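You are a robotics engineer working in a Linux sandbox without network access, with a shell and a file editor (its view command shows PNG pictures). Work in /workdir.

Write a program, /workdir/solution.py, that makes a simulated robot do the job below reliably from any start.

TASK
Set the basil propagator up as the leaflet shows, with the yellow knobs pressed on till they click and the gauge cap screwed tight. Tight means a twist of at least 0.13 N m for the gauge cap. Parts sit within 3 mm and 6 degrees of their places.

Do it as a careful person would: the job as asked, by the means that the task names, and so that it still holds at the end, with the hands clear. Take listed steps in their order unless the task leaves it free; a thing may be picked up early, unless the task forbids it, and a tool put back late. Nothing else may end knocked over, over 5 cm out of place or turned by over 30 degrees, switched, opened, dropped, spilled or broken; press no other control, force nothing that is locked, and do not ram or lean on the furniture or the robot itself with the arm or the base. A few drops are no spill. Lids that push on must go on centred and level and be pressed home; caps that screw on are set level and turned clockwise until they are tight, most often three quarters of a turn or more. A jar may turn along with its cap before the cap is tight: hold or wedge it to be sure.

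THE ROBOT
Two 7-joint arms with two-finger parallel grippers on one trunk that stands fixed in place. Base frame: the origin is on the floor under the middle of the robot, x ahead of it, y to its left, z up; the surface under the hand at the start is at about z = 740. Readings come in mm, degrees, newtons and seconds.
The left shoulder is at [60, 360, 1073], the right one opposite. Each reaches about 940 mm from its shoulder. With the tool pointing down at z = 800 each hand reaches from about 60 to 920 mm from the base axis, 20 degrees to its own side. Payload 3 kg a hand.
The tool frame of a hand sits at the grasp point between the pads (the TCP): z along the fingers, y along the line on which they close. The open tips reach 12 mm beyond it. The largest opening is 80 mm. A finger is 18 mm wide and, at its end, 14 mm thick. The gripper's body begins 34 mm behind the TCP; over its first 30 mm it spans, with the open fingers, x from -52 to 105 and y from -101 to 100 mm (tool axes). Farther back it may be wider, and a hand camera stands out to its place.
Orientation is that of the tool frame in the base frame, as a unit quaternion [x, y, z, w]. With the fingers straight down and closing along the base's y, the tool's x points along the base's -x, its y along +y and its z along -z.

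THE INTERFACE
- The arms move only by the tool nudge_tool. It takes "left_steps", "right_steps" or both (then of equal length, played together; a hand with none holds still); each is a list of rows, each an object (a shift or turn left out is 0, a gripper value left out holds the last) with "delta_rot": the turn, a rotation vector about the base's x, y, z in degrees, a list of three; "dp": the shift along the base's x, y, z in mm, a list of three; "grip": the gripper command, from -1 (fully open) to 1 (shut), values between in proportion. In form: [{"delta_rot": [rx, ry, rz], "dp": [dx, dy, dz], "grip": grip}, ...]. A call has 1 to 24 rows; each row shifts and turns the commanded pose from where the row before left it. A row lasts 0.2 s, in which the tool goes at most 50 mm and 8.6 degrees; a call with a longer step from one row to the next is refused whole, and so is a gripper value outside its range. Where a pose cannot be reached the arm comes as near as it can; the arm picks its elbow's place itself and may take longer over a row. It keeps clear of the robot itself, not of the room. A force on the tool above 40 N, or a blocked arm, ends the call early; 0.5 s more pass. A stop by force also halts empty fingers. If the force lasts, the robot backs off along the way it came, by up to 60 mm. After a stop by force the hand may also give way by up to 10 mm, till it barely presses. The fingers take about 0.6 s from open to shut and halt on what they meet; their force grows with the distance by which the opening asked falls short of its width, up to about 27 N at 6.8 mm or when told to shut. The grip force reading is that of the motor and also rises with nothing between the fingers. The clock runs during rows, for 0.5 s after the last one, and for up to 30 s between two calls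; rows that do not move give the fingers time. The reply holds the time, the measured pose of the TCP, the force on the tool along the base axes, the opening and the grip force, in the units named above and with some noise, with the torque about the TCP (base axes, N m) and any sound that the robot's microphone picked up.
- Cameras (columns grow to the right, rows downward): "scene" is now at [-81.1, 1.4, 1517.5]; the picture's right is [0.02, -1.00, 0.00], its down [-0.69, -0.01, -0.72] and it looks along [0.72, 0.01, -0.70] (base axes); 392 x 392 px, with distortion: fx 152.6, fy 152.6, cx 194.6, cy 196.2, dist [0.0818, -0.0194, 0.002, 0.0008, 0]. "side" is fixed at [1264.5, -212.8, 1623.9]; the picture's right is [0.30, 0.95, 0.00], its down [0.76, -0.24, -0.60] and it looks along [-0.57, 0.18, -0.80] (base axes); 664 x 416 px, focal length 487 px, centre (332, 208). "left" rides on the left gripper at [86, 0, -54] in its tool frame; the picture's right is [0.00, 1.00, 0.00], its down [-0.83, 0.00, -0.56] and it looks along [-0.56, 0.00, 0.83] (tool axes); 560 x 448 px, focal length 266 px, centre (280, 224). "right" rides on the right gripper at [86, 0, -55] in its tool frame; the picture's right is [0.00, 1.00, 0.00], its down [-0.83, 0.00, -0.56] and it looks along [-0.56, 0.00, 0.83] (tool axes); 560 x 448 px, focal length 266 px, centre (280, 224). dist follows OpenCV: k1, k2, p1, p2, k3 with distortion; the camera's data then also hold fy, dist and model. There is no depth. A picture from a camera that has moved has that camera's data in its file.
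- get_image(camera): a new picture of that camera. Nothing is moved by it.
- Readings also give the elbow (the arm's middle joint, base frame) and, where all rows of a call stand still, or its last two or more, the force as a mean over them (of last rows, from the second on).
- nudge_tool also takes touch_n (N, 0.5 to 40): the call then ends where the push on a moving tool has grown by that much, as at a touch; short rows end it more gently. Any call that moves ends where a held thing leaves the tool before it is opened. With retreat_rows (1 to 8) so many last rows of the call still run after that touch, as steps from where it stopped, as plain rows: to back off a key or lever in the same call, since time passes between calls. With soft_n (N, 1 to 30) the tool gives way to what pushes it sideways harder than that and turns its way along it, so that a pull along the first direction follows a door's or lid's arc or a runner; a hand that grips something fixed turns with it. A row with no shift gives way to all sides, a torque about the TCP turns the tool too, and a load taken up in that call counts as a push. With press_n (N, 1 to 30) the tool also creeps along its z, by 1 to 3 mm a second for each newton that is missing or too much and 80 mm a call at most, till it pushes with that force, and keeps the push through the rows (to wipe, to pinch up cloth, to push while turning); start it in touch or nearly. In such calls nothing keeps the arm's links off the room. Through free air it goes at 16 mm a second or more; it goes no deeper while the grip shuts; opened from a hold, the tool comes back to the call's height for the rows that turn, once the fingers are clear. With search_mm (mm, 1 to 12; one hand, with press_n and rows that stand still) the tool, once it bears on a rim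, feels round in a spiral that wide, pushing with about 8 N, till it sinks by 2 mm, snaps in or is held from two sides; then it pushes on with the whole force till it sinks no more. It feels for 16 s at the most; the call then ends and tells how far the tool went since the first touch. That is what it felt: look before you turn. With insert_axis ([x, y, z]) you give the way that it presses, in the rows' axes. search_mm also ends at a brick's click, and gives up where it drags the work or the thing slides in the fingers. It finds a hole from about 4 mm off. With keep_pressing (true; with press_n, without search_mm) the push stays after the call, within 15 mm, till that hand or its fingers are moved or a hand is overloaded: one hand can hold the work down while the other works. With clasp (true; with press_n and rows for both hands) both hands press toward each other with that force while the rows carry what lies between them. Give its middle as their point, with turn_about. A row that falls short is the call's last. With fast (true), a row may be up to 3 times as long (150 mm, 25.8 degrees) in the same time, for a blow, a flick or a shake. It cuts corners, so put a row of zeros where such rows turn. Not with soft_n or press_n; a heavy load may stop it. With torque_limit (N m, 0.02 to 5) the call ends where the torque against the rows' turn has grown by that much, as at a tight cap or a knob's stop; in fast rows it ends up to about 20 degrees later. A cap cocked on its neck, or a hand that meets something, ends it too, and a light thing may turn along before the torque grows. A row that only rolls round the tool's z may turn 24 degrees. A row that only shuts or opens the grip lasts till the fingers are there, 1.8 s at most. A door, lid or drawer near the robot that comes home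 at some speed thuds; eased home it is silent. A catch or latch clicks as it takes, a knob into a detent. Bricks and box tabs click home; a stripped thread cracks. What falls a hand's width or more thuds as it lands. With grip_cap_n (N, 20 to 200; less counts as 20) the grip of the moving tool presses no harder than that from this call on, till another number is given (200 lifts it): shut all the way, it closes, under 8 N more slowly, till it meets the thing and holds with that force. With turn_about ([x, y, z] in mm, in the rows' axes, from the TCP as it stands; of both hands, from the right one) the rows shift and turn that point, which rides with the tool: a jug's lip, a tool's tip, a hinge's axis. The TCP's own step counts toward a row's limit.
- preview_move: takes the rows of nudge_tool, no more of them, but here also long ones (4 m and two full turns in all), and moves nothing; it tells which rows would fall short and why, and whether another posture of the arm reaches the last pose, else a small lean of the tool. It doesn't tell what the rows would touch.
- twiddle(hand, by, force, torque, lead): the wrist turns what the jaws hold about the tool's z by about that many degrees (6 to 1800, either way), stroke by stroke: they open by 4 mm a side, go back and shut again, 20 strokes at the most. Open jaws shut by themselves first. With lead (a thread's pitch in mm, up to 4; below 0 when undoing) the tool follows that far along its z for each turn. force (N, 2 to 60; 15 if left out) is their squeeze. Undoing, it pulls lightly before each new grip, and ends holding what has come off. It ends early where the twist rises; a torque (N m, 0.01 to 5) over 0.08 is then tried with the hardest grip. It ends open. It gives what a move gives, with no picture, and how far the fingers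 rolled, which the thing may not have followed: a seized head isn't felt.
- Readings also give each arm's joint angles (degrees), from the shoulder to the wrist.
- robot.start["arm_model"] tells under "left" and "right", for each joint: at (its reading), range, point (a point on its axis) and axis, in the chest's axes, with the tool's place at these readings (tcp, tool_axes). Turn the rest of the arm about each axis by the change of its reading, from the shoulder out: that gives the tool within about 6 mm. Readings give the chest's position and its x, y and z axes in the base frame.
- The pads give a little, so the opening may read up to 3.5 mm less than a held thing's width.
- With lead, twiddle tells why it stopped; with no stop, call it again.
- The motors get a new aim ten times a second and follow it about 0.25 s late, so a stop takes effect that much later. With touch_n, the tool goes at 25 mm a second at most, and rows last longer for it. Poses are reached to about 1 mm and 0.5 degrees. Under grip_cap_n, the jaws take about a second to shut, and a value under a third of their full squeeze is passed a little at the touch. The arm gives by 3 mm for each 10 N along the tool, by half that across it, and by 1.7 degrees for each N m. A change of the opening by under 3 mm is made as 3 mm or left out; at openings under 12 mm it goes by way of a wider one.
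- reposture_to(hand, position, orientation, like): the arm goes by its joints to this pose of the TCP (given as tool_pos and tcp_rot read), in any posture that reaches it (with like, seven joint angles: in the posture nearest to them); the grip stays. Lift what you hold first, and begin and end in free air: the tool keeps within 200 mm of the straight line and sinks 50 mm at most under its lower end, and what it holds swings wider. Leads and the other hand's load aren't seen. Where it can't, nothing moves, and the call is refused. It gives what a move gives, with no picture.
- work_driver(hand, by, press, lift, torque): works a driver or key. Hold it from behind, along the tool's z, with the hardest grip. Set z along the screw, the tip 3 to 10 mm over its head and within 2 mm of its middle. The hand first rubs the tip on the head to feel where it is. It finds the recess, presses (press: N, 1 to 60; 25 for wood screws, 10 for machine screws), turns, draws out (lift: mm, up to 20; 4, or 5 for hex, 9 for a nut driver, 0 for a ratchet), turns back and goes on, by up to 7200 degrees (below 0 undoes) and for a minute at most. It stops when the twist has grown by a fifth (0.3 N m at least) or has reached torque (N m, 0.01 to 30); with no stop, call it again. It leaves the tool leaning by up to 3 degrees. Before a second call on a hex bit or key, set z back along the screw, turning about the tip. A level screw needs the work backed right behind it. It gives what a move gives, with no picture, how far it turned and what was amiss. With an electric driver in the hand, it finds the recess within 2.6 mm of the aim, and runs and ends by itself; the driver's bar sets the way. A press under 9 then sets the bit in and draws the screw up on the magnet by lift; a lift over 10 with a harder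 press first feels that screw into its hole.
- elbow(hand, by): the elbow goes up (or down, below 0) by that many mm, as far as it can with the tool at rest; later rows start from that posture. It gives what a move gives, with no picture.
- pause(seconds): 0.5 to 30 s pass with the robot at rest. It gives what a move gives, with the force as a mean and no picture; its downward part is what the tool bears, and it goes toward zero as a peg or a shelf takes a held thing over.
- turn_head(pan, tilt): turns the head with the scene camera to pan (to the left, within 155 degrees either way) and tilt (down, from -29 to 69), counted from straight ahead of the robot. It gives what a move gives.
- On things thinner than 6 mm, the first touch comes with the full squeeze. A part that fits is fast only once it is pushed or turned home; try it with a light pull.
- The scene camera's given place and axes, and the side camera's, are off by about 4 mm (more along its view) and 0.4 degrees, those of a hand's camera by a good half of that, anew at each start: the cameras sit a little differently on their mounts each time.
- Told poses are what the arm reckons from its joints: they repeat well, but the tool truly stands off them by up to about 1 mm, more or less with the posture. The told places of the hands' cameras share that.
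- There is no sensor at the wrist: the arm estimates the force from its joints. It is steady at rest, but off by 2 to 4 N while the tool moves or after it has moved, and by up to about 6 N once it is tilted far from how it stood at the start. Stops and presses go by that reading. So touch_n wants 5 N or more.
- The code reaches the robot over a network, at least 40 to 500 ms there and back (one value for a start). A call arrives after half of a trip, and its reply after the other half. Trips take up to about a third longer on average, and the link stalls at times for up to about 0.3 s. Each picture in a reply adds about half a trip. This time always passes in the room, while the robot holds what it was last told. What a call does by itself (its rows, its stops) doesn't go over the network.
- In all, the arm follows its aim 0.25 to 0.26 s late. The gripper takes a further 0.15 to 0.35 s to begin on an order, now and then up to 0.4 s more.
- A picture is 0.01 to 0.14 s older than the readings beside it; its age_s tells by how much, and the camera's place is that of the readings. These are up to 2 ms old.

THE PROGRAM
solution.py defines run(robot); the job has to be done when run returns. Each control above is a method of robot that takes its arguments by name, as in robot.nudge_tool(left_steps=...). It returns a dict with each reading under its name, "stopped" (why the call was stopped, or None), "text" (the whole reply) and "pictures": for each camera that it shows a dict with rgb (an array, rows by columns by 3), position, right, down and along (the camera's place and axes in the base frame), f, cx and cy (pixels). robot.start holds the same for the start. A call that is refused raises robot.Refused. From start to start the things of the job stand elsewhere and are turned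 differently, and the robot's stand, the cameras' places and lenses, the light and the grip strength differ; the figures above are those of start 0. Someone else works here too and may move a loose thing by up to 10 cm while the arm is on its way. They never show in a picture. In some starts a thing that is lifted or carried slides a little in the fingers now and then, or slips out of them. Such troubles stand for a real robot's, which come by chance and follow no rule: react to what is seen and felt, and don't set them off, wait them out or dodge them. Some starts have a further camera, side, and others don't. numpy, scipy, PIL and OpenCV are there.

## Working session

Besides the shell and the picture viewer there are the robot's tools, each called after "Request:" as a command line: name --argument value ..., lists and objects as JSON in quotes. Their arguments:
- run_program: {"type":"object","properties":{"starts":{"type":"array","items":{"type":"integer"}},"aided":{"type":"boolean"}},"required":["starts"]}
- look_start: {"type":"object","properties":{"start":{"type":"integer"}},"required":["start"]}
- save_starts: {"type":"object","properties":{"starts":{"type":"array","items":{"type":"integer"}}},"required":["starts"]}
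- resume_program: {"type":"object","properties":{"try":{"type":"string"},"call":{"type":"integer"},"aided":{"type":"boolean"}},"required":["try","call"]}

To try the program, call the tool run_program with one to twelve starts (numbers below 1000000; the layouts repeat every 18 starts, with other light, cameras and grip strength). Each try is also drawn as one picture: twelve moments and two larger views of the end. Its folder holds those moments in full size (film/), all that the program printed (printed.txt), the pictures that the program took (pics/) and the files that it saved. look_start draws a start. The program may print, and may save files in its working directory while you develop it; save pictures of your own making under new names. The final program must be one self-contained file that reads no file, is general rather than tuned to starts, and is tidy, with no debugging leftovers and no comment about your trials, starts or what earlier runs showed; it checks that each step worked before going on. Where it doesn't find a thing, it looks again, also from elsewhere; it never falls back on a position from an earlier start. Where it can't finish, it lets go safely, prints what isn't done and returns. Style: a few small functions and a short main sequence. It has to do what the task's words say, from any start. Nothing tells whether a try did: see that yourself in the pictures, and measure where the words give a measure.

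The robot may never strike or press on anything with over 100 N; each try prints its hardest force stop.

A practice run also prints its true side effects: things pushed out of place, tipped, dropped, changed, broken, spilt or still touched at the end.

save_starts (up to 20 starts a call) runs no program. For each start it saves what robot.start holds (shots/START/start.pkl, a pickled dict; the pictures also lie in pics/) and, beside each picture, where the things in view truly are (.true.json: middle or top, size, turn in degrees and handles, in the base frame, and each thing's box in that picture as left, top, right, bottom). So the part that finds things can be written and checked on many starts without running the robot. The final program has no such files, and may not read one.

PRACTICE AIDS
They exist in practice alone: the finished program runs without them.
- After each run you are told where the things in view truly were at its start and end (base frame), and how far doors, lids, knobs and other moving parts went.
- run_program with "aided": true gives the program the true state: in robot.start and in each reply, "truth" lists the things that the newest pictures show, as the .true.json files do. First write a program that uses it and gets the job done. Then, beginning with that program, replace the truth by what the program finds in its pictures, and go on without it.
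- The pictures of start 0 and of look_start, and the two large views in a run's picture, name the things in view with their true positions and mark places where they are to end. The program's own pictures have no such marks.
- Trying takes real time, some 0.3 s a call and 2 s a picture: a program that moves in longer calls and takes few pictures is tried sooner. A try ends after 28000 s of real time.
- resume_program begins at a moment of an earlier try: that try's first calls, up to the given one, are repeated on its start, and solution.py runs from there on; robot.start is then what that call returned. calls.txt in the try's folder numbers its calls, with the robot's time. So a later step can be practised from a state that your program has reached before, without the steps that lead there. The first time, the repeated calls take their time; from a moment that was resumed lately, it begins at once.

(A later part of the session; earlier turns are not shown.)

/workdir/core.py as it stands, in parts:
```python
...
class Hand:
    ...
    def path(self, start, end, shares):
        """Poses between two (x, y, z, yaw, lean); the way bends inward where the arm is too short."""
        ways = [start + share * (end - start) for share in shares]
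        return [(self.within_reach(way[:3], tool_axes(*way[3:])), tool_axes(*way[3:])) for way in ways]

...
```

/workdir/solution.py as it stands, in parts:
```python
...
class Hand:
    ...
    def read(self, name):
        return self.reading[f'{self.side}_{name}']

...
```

View /workdir/v/m.png

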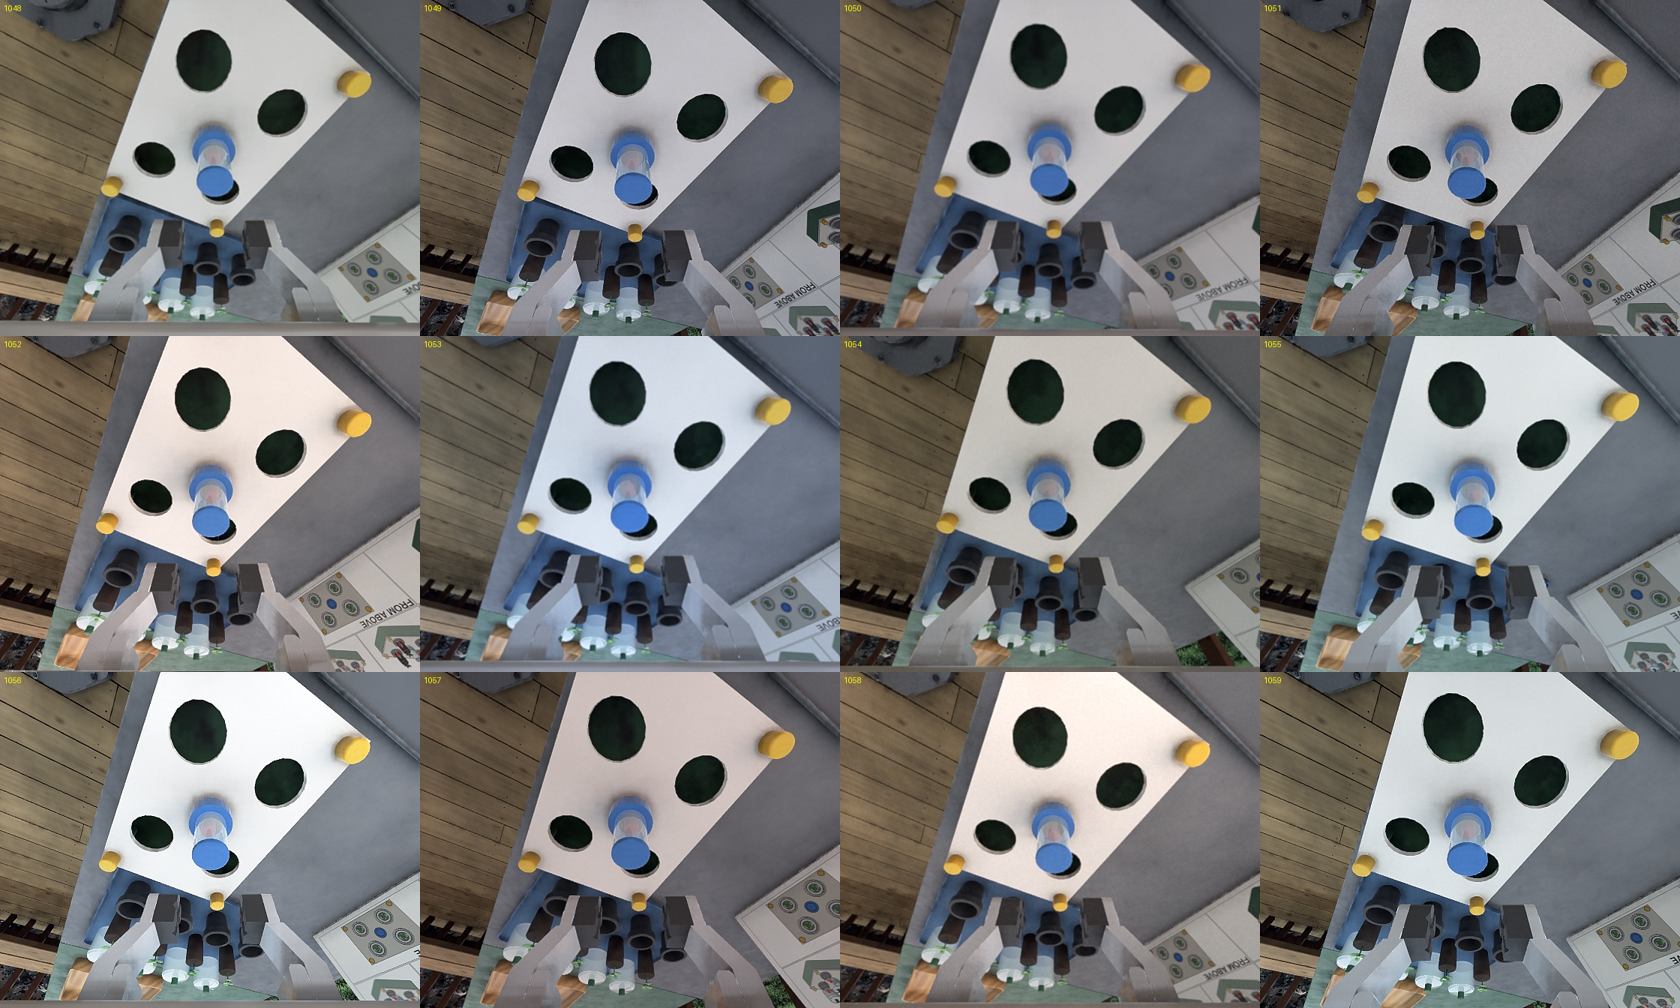

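```bash
cd /workdir && md5sum solution.py && wc -l solution.py && ls runs | grep '^047' && ls runs/047_start1048 runs/047_start1048/pics | tail -40 && ls runs/047_start1048/film
```

```text
860c75dbde3dd0d85e60c87e11555090  solution.py
1506 solution.py
047_start1048
047_start1049
047_start1050
047_start1051
047_start1052
047_start1053
047_start1054
047_start1055
047_start1056
047_start1057
047_start1058
047_start1059
718_right.json
718_right.png
722_right.json
722_right.png
726_right.json
726_right.png
735_right.json
735_right.png
738_right.json
738_right.png
747_right.json
747_right.png
751_right.json
751_right.png
755_right.json
755_right.png
764_right.json
764_right.png
767_right.json
767_right.png
774_right.json
774_right.png
778_right.json
778_right.png
782_right.json
782_right.png
792_right.json
792_right.png
795_right.json
795_right.png
802_right.json
802_right.png
805_right.json
805_right.png
808_right.json
808_right.png
811_right.json
811_right.png
814_right.json
814_right.png
00_0s.png
01_44s.png
02_98s.png
03_142s.png
04_207s.png
05_291s.png
06_463s.png
07_685s.png
08_847s.png
09_990s.png
10_1219s.png
11_1401s.png
```

```bash
cd /workdir && grep -n -E "open\(|pickle|np\.load|imread|imwrite|truth|\.save\(|start [0-9]|try [0-9]" solution.py | head; python3 -c "import ast;ast.parse(open('solution.py').read());print('parses')"; tail -90 solution.py
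```

```text
parses

def take_deck(hand, deck):
    """Grip the deck by its neck, with the tool in line with the neck."""
    yaw = lean = 0.0
    if tilt_of(deck) > 3:
        away = np.degrees(np.arctan2(deck[4], -deck[5]))
        yaw = wrap(away + 40, 180) - 40
        lean = tilt_of(deck) * np.cos(np.radians(yaw - away))
    neck = -tool_axes(yaw, lean)[:, 2]
    hand.open_to(50)
    hand.travel(deck[:3] + 90 * neck, yaw, lean, height=max(TRAVEL, deck[2] + 130))
    deck, match = fit([hand.look()], DECK, deck, FREE, 10)
    require(match > 0.5, 'the deck is not where it was seen')
    point = placed((0, 0, DECK.grasp + 12), deck)
    hand.settle(point + 25 * neck)
    hand.lower(point, 10)
    grip(hand, DECK, deck)
    hand.check_load()


def fit_deck(job, hand, repeat):
    """Set the deck on the studs of the tank; one that does not lie flat is first put back on its tray."""
    deck = survey_left(job, hand, repeat)
    if tilt_of(deck) > 2 or deck[2] > TRAY + 9:
        take_deck(hand, deck)
        return put_down(job, hand)
    if not hand.mount.any():
        deck = calibrate(hand, pose_at(*deck[:2], TRAY, deck[3]))
    hand.retire()
    tank = place_tank(job, job.right)
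    tank, match = fit(circle_over(hand, tank, 190, (30, -70)), TANK, tank, [6, 6, 0, 3, 0, 0], 10)
    require(match > 0.3, 'the tank is not where it was seen')
    take_deck(hand, deck)
    seat = pose_at(*tank[:2], RIM, tank[3])
    set_deck(hand, seat)
    deck, match = fit([hand.look()], DECK, seat, FREE)
    down = abs(deck[2] - RIM) < 2.5 and tilt_of(deck) < 1 and apart(deck, seat) < 5
    require(match > 0.5 and down, 'the deck is not down on its studs')
    job.deck = pose_at(*deck[:2], RIM, deck[3])


def mount_deck(job, hand):
    """Place the tank and set the deck on it, starting over after a mishap."""
    for repeat in range(7):
        attempt(fit_deck, job, hand, repeat)
        if job.deck is not None:
            return
    raise Trouble('the deck could not be set on the tank')


def fit_parts(job, hand):
    """Fit this hand's parts, kind after kind, the farthest seat first."""
    job.deck = at_deck(lambda *_: calibrate(hand, job.deck, job.on_deck()), job, hand)
    take_stock(job, hand, survey(hand))
    for part in STOCK[hand.side]:
        for offset in sorted(SEATS[part], key=lambda o: -apart(job.seat(o), hand.shoulder)):
            install(job, hand, part, offset)


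def check_domes(job, hand):
    """The domes stand loose, so see that none has been knocked aside since it was set down."""
    for offset in SEATS[DOME]:
        pose = seated(job, hand, DOME, offset)
        if pose is None or apart(pose, job.seat(offset)) > 3.5:
            job.fitted.remove((DOME, offset))
            install(job, hand, DOME, offset)


def give_up(job, trouble):
    """Let go safely and tell what is left to do."""
    for hand in (job.left, job.right):
        with suppress(Trouble, hand.robot.Refused):
            free_hand(job, hand)
            hand.retire()
    parts = [f'{len(job.missing(part))} x {part.name}' for part in SEATS if job.missing(part)]
    print(f'Stopped: {trouble}. Not fitted: {", ".join(["the deck"] * (job.deck is None) + parts) or "nothing"}.')


def run(robot):
    job = Job(robot)
    try:
        mount_deck(job, job.left)
        fit_parts(job, job.left)
        job.left.retire()
        fit_parts(job, job.right)
        check_domes(job, job.right)
        job.right.retire()
        print('The propagator is set up.')
    except (Trouble, robot.Refused) as trouble:
        give_up(job, trouble)
```

```bash
cd /workdir && python3 - <<'E'
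import glob,re,os
from PIL import Image, ImageDraw
ds=sorted(glob.glob('runs/047_start*'))
W,H=480,384
M=Image.new('RGB',(4*W,3*H))
for i,d in enumerate(ds):
    ps=sorted(glob.glob(d+'/pics/*_right.png'),key=lambda p:int(os.path.basename(p).split('_')[0]))
    im=Image.open(ps[-1]).convert('RGB').resize((W,H))
    ImageDraw.Draw(im).text((4,4),d[-4:]+' '+os.path.basename(ps[-1]),fill=(255,0,0))
    M.paste(im,((i%4)*W,(i//4)*H))
M.save('v/m_right.png')
E
```

```text
(no output)
```

View /workdir/v/m_right.png

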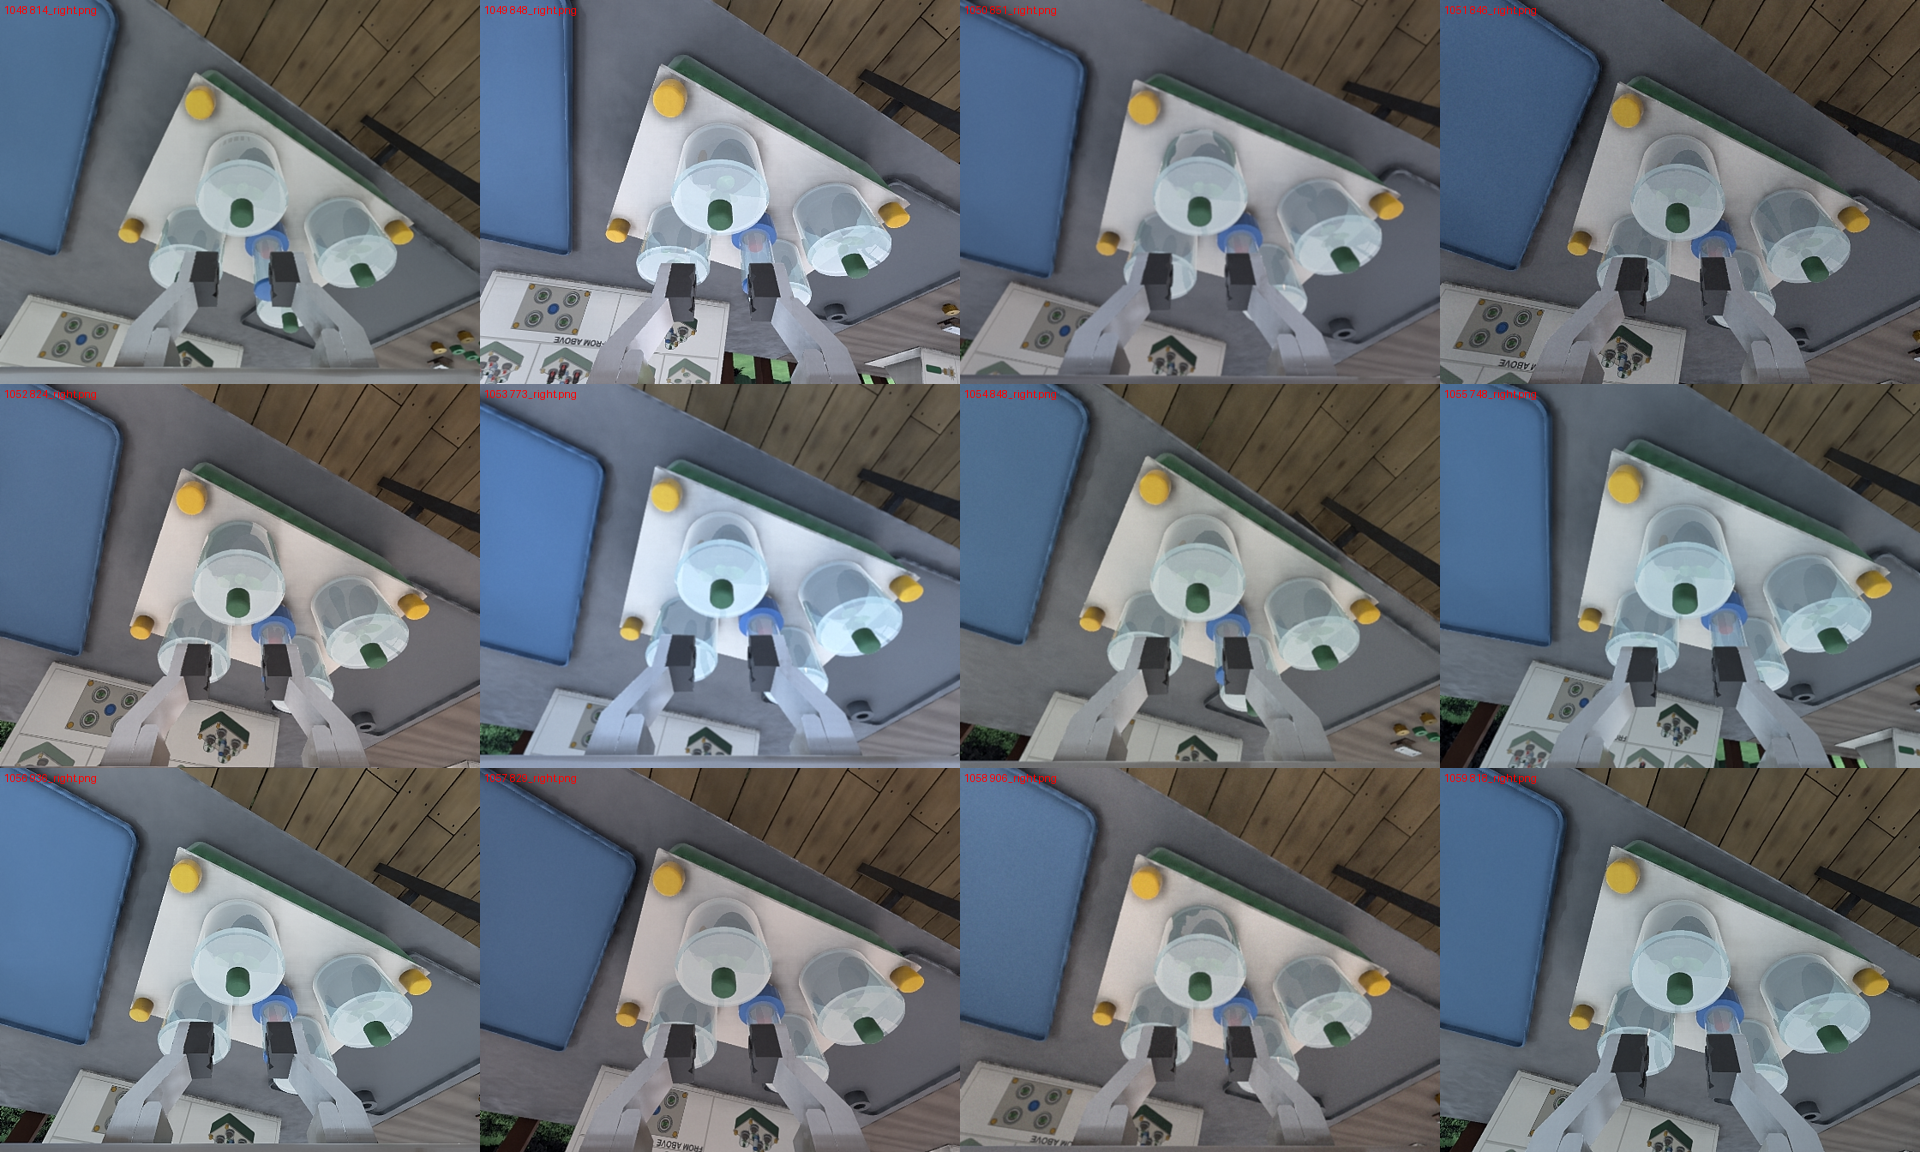

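```bash
cd /workdir && python3 - <<'E'
import glob,re,os
import numpy as np, cv2
from PIL import Image, ImageDraw
ds=sorted(glob.glob('runs/047_start*'))
print(os.listdir(ds[0]))
W,H=480,384
M=Image.new('RGB',(4*W,3*H))
for i,d in enumerate(ds):
    ps=sorted(glob.glob(d+'/pics/*_right.png'),key=lambda p:int(os.path.basename(p).split('_')[0]))
    best=None
    for p in reversed(ps):
        a=np.array(Image.open(p).convert('RGB'))
        h=cv2.cvtColor(a,cv2.COLOR_RGB2HSV)
        m=((h[...,0]>14)&(h[...,0]<32)&(h[...,1]>150)&(h[...,2]>120)).astype('uint8')
        n,_,st,_=cv2.connectedComponentsWithStats(m)
        k=int((st[1:,4]>180).sum())
        if k>=4: best=p;break
    print(d,best,len(ps),os.path.basename(ps[-1]))
    if best:
        im=Image.open(best).convert('RGB').resize((W,H))
        ImageDraw.Draw(im).text((4,4),d[-4:]+' '+os.path.basename(best),fill=(255,0,0))
        M.paste(im,((i%4)*W,(i//4)*H))
M.save('v/m_four.png')
E
```

```text
['film', 'calls.txt', 'solution.py', 'printed.txt', 'pics', 'film.png']
runs/047_start1048 runs/047_start1048/pics/392_right.png 81 814_right.png
runs/047_start1049 runs/047_start1049/pics/460_right.png 81 848_right.png
runs/047_start1050 runs/047_start1050/pics/420_right.png 91 851_right.png
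runs/047_start1051 runs/047_start1051/pics/456_right.png 81 846_right.png
runs/047_start1052 runs/047_start1052/pics/421_right.png 81 824_right.png
runs/047_start1053 None 81 773_right.png
runs/047_start1054 runs/047_start1054/pics/392_right.png 91 848_right.png
runs/047_start1055 runs/047_start1055/pics/351_right.png 81 748_right.png
runs/047_start1056 runs/047_start1056/pics/441_right.png 85 936_right.png
runs/047_start1057 runs/047_start1057/pics/689_right.png 91 829_right.png
runs/047_start1058 runs/047_start1058/pics/762_right.png 85 906_right.png
runs/047_start1059 runs/047_start1059/pics/430_right.png 81 818_right.png
```

View /workdir/v/m_four.png

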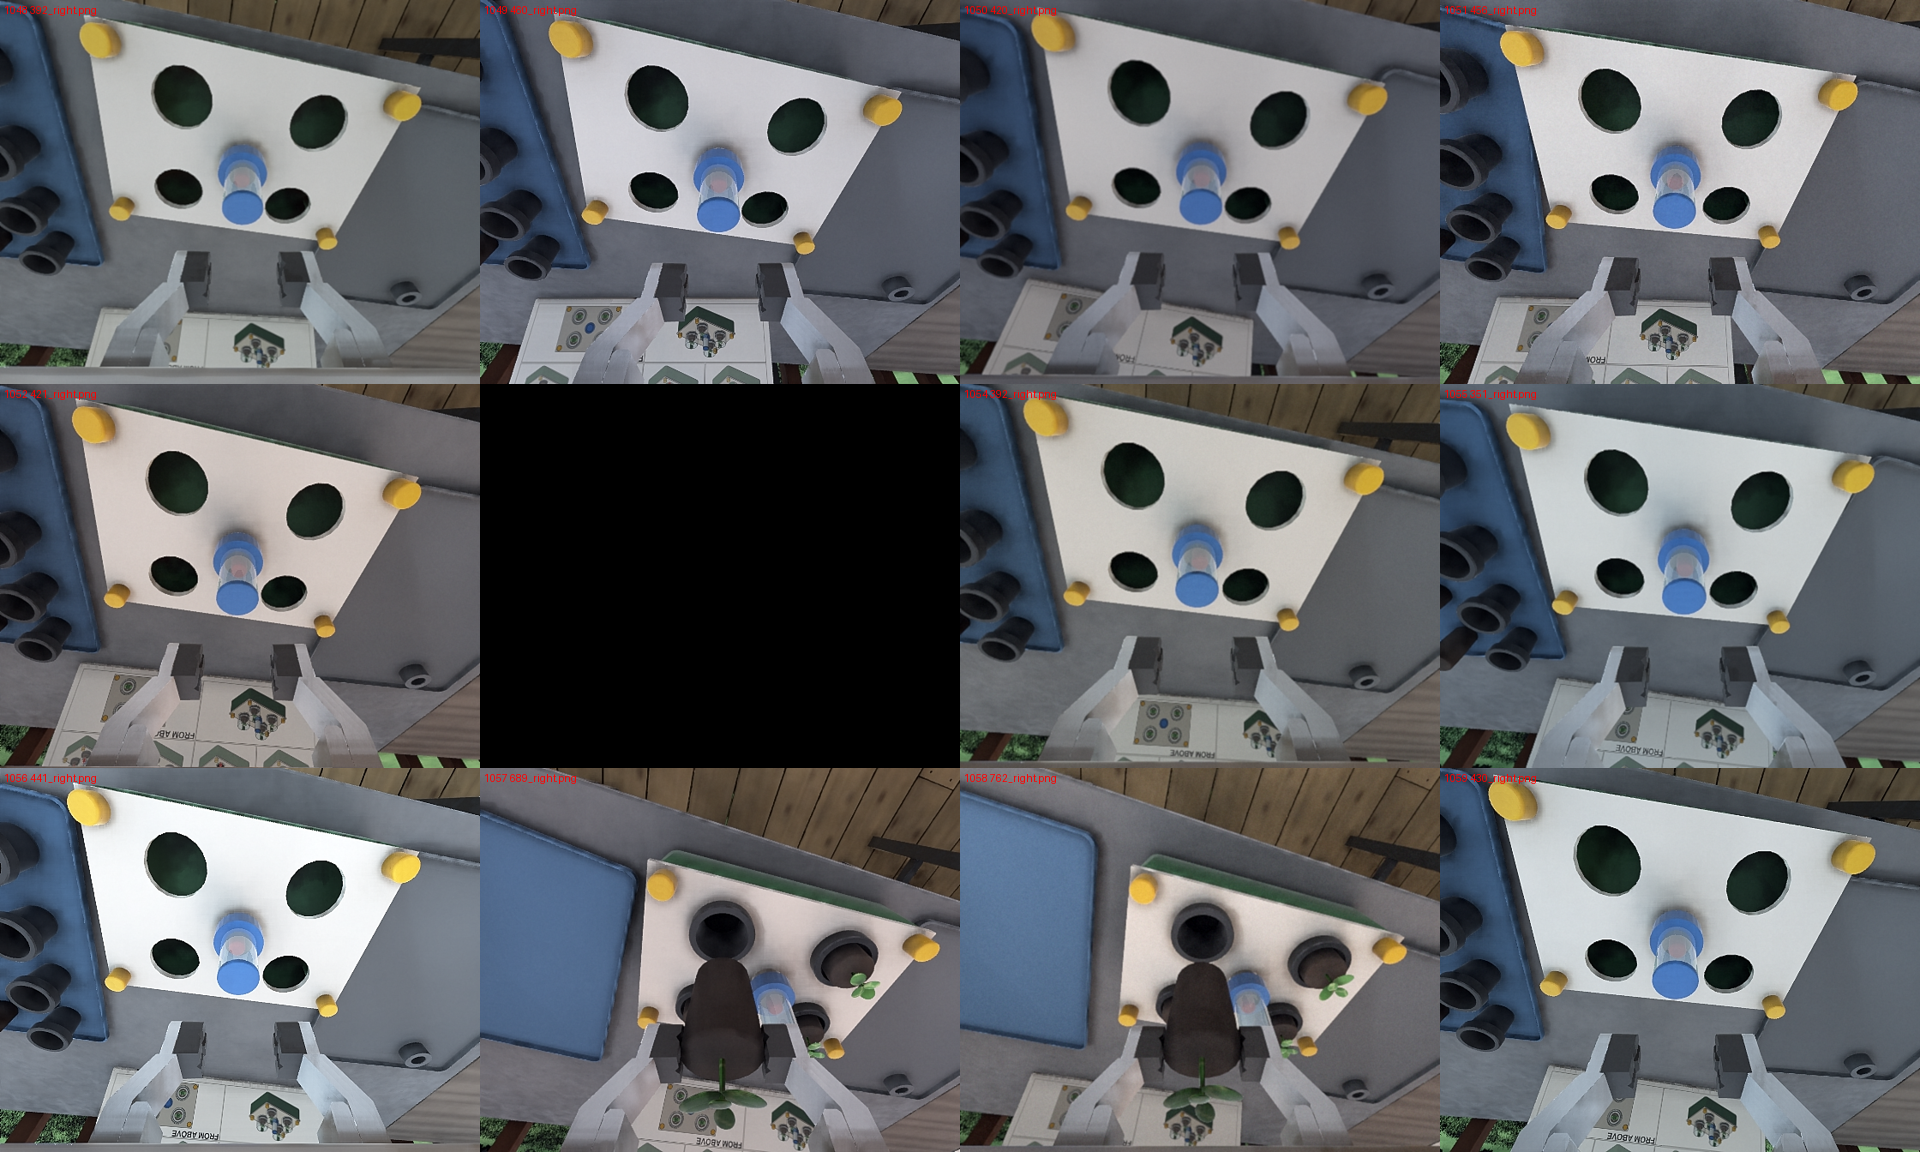

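```bash
cd /workdir && python3 - <<'E'
import glob,os
from PIL import Image
ps=sorted(glob.glob('runs/047_start1053/pics/*_right.png'),key=lambda p:int(os.path.basename(p).split('_')[0]))
n=[int(os.path.basename(p).split('_')[0]) for p in ps]
print(n)
sel=[p for p,k in zip(ps,n) if k>250][:6]
M=Image.new('RGB',(3*560,2*448))
for i,p in enumerate(sel): M.paste(Image.open(p).convert('RGB'),((i%3)*560,(i//3)*448))
M.save('v/m_1053.png')
E
cmp solution.py runs/047_start1053/solution.py && echo same_file; cat runs/047_start10*/printed.txt
```

```text
[0, 30, 34, 38, 44, 58, 62, 66, 388, 391, 394, 397, 400, 405, 409, 419, 422, 432, 436, 440, 449, 453, 460, 464, 468, 479, 482, 489, 493, 497, 508, 511, 519, 523, 527, 537, 543, 546, 553, 557, 561, 570, 576, 579, 586, 590, 594, 602, 608, 611, 618, 622, 626, 634, 640, 643, 650, 654, 658, 668, 671, 678, 682, 686, 695, 699, 706, 710, 714, 723, 726, 733, 738, 742, 751, 754, 761, 764, 767, 770, 773]
same_file
The propagator is set up.
The propagator is set up.
Trouble: the dome is not where it was seen.
The propagator is set up.
The propagator is set up.
The propagator is set up.
The propagator is set up.
Trouble: the dome is not where it was seen.
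The propagator is set up.
The propagator is set up.
Trouble: the tank is not where it was seen.
The propagator is set up.
Trouble: the pot is not where it was seen.
The propagator is set up.
Trouble: the tank is not where it was seen.
The propagator is set up.
The propagator is set up.
```

View /workdir/v/m_1053.png

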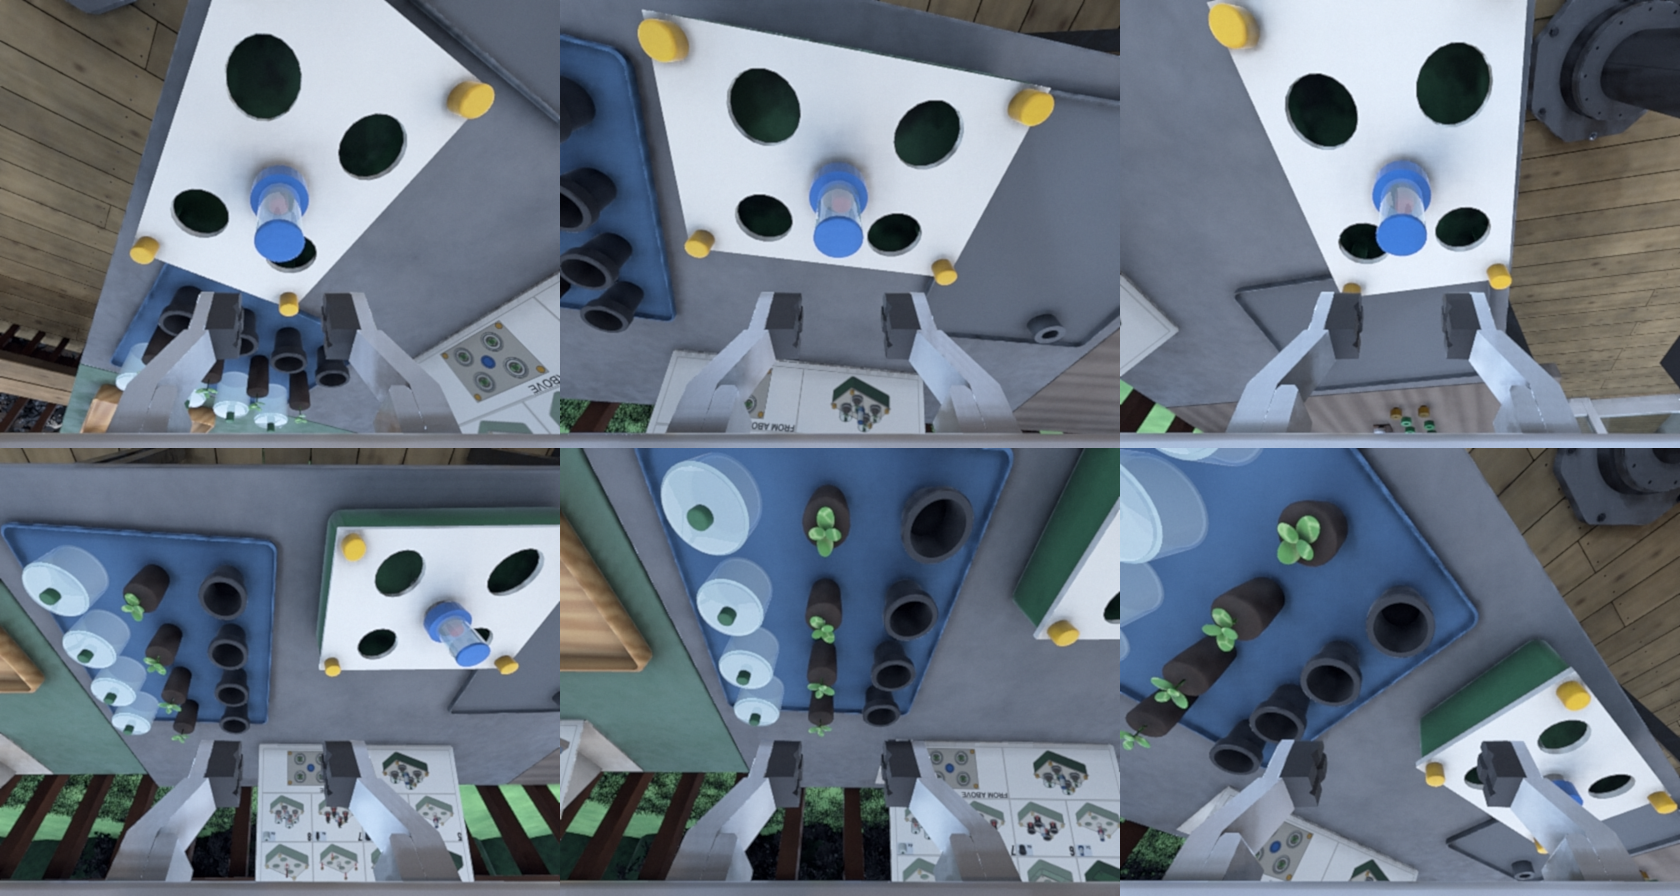

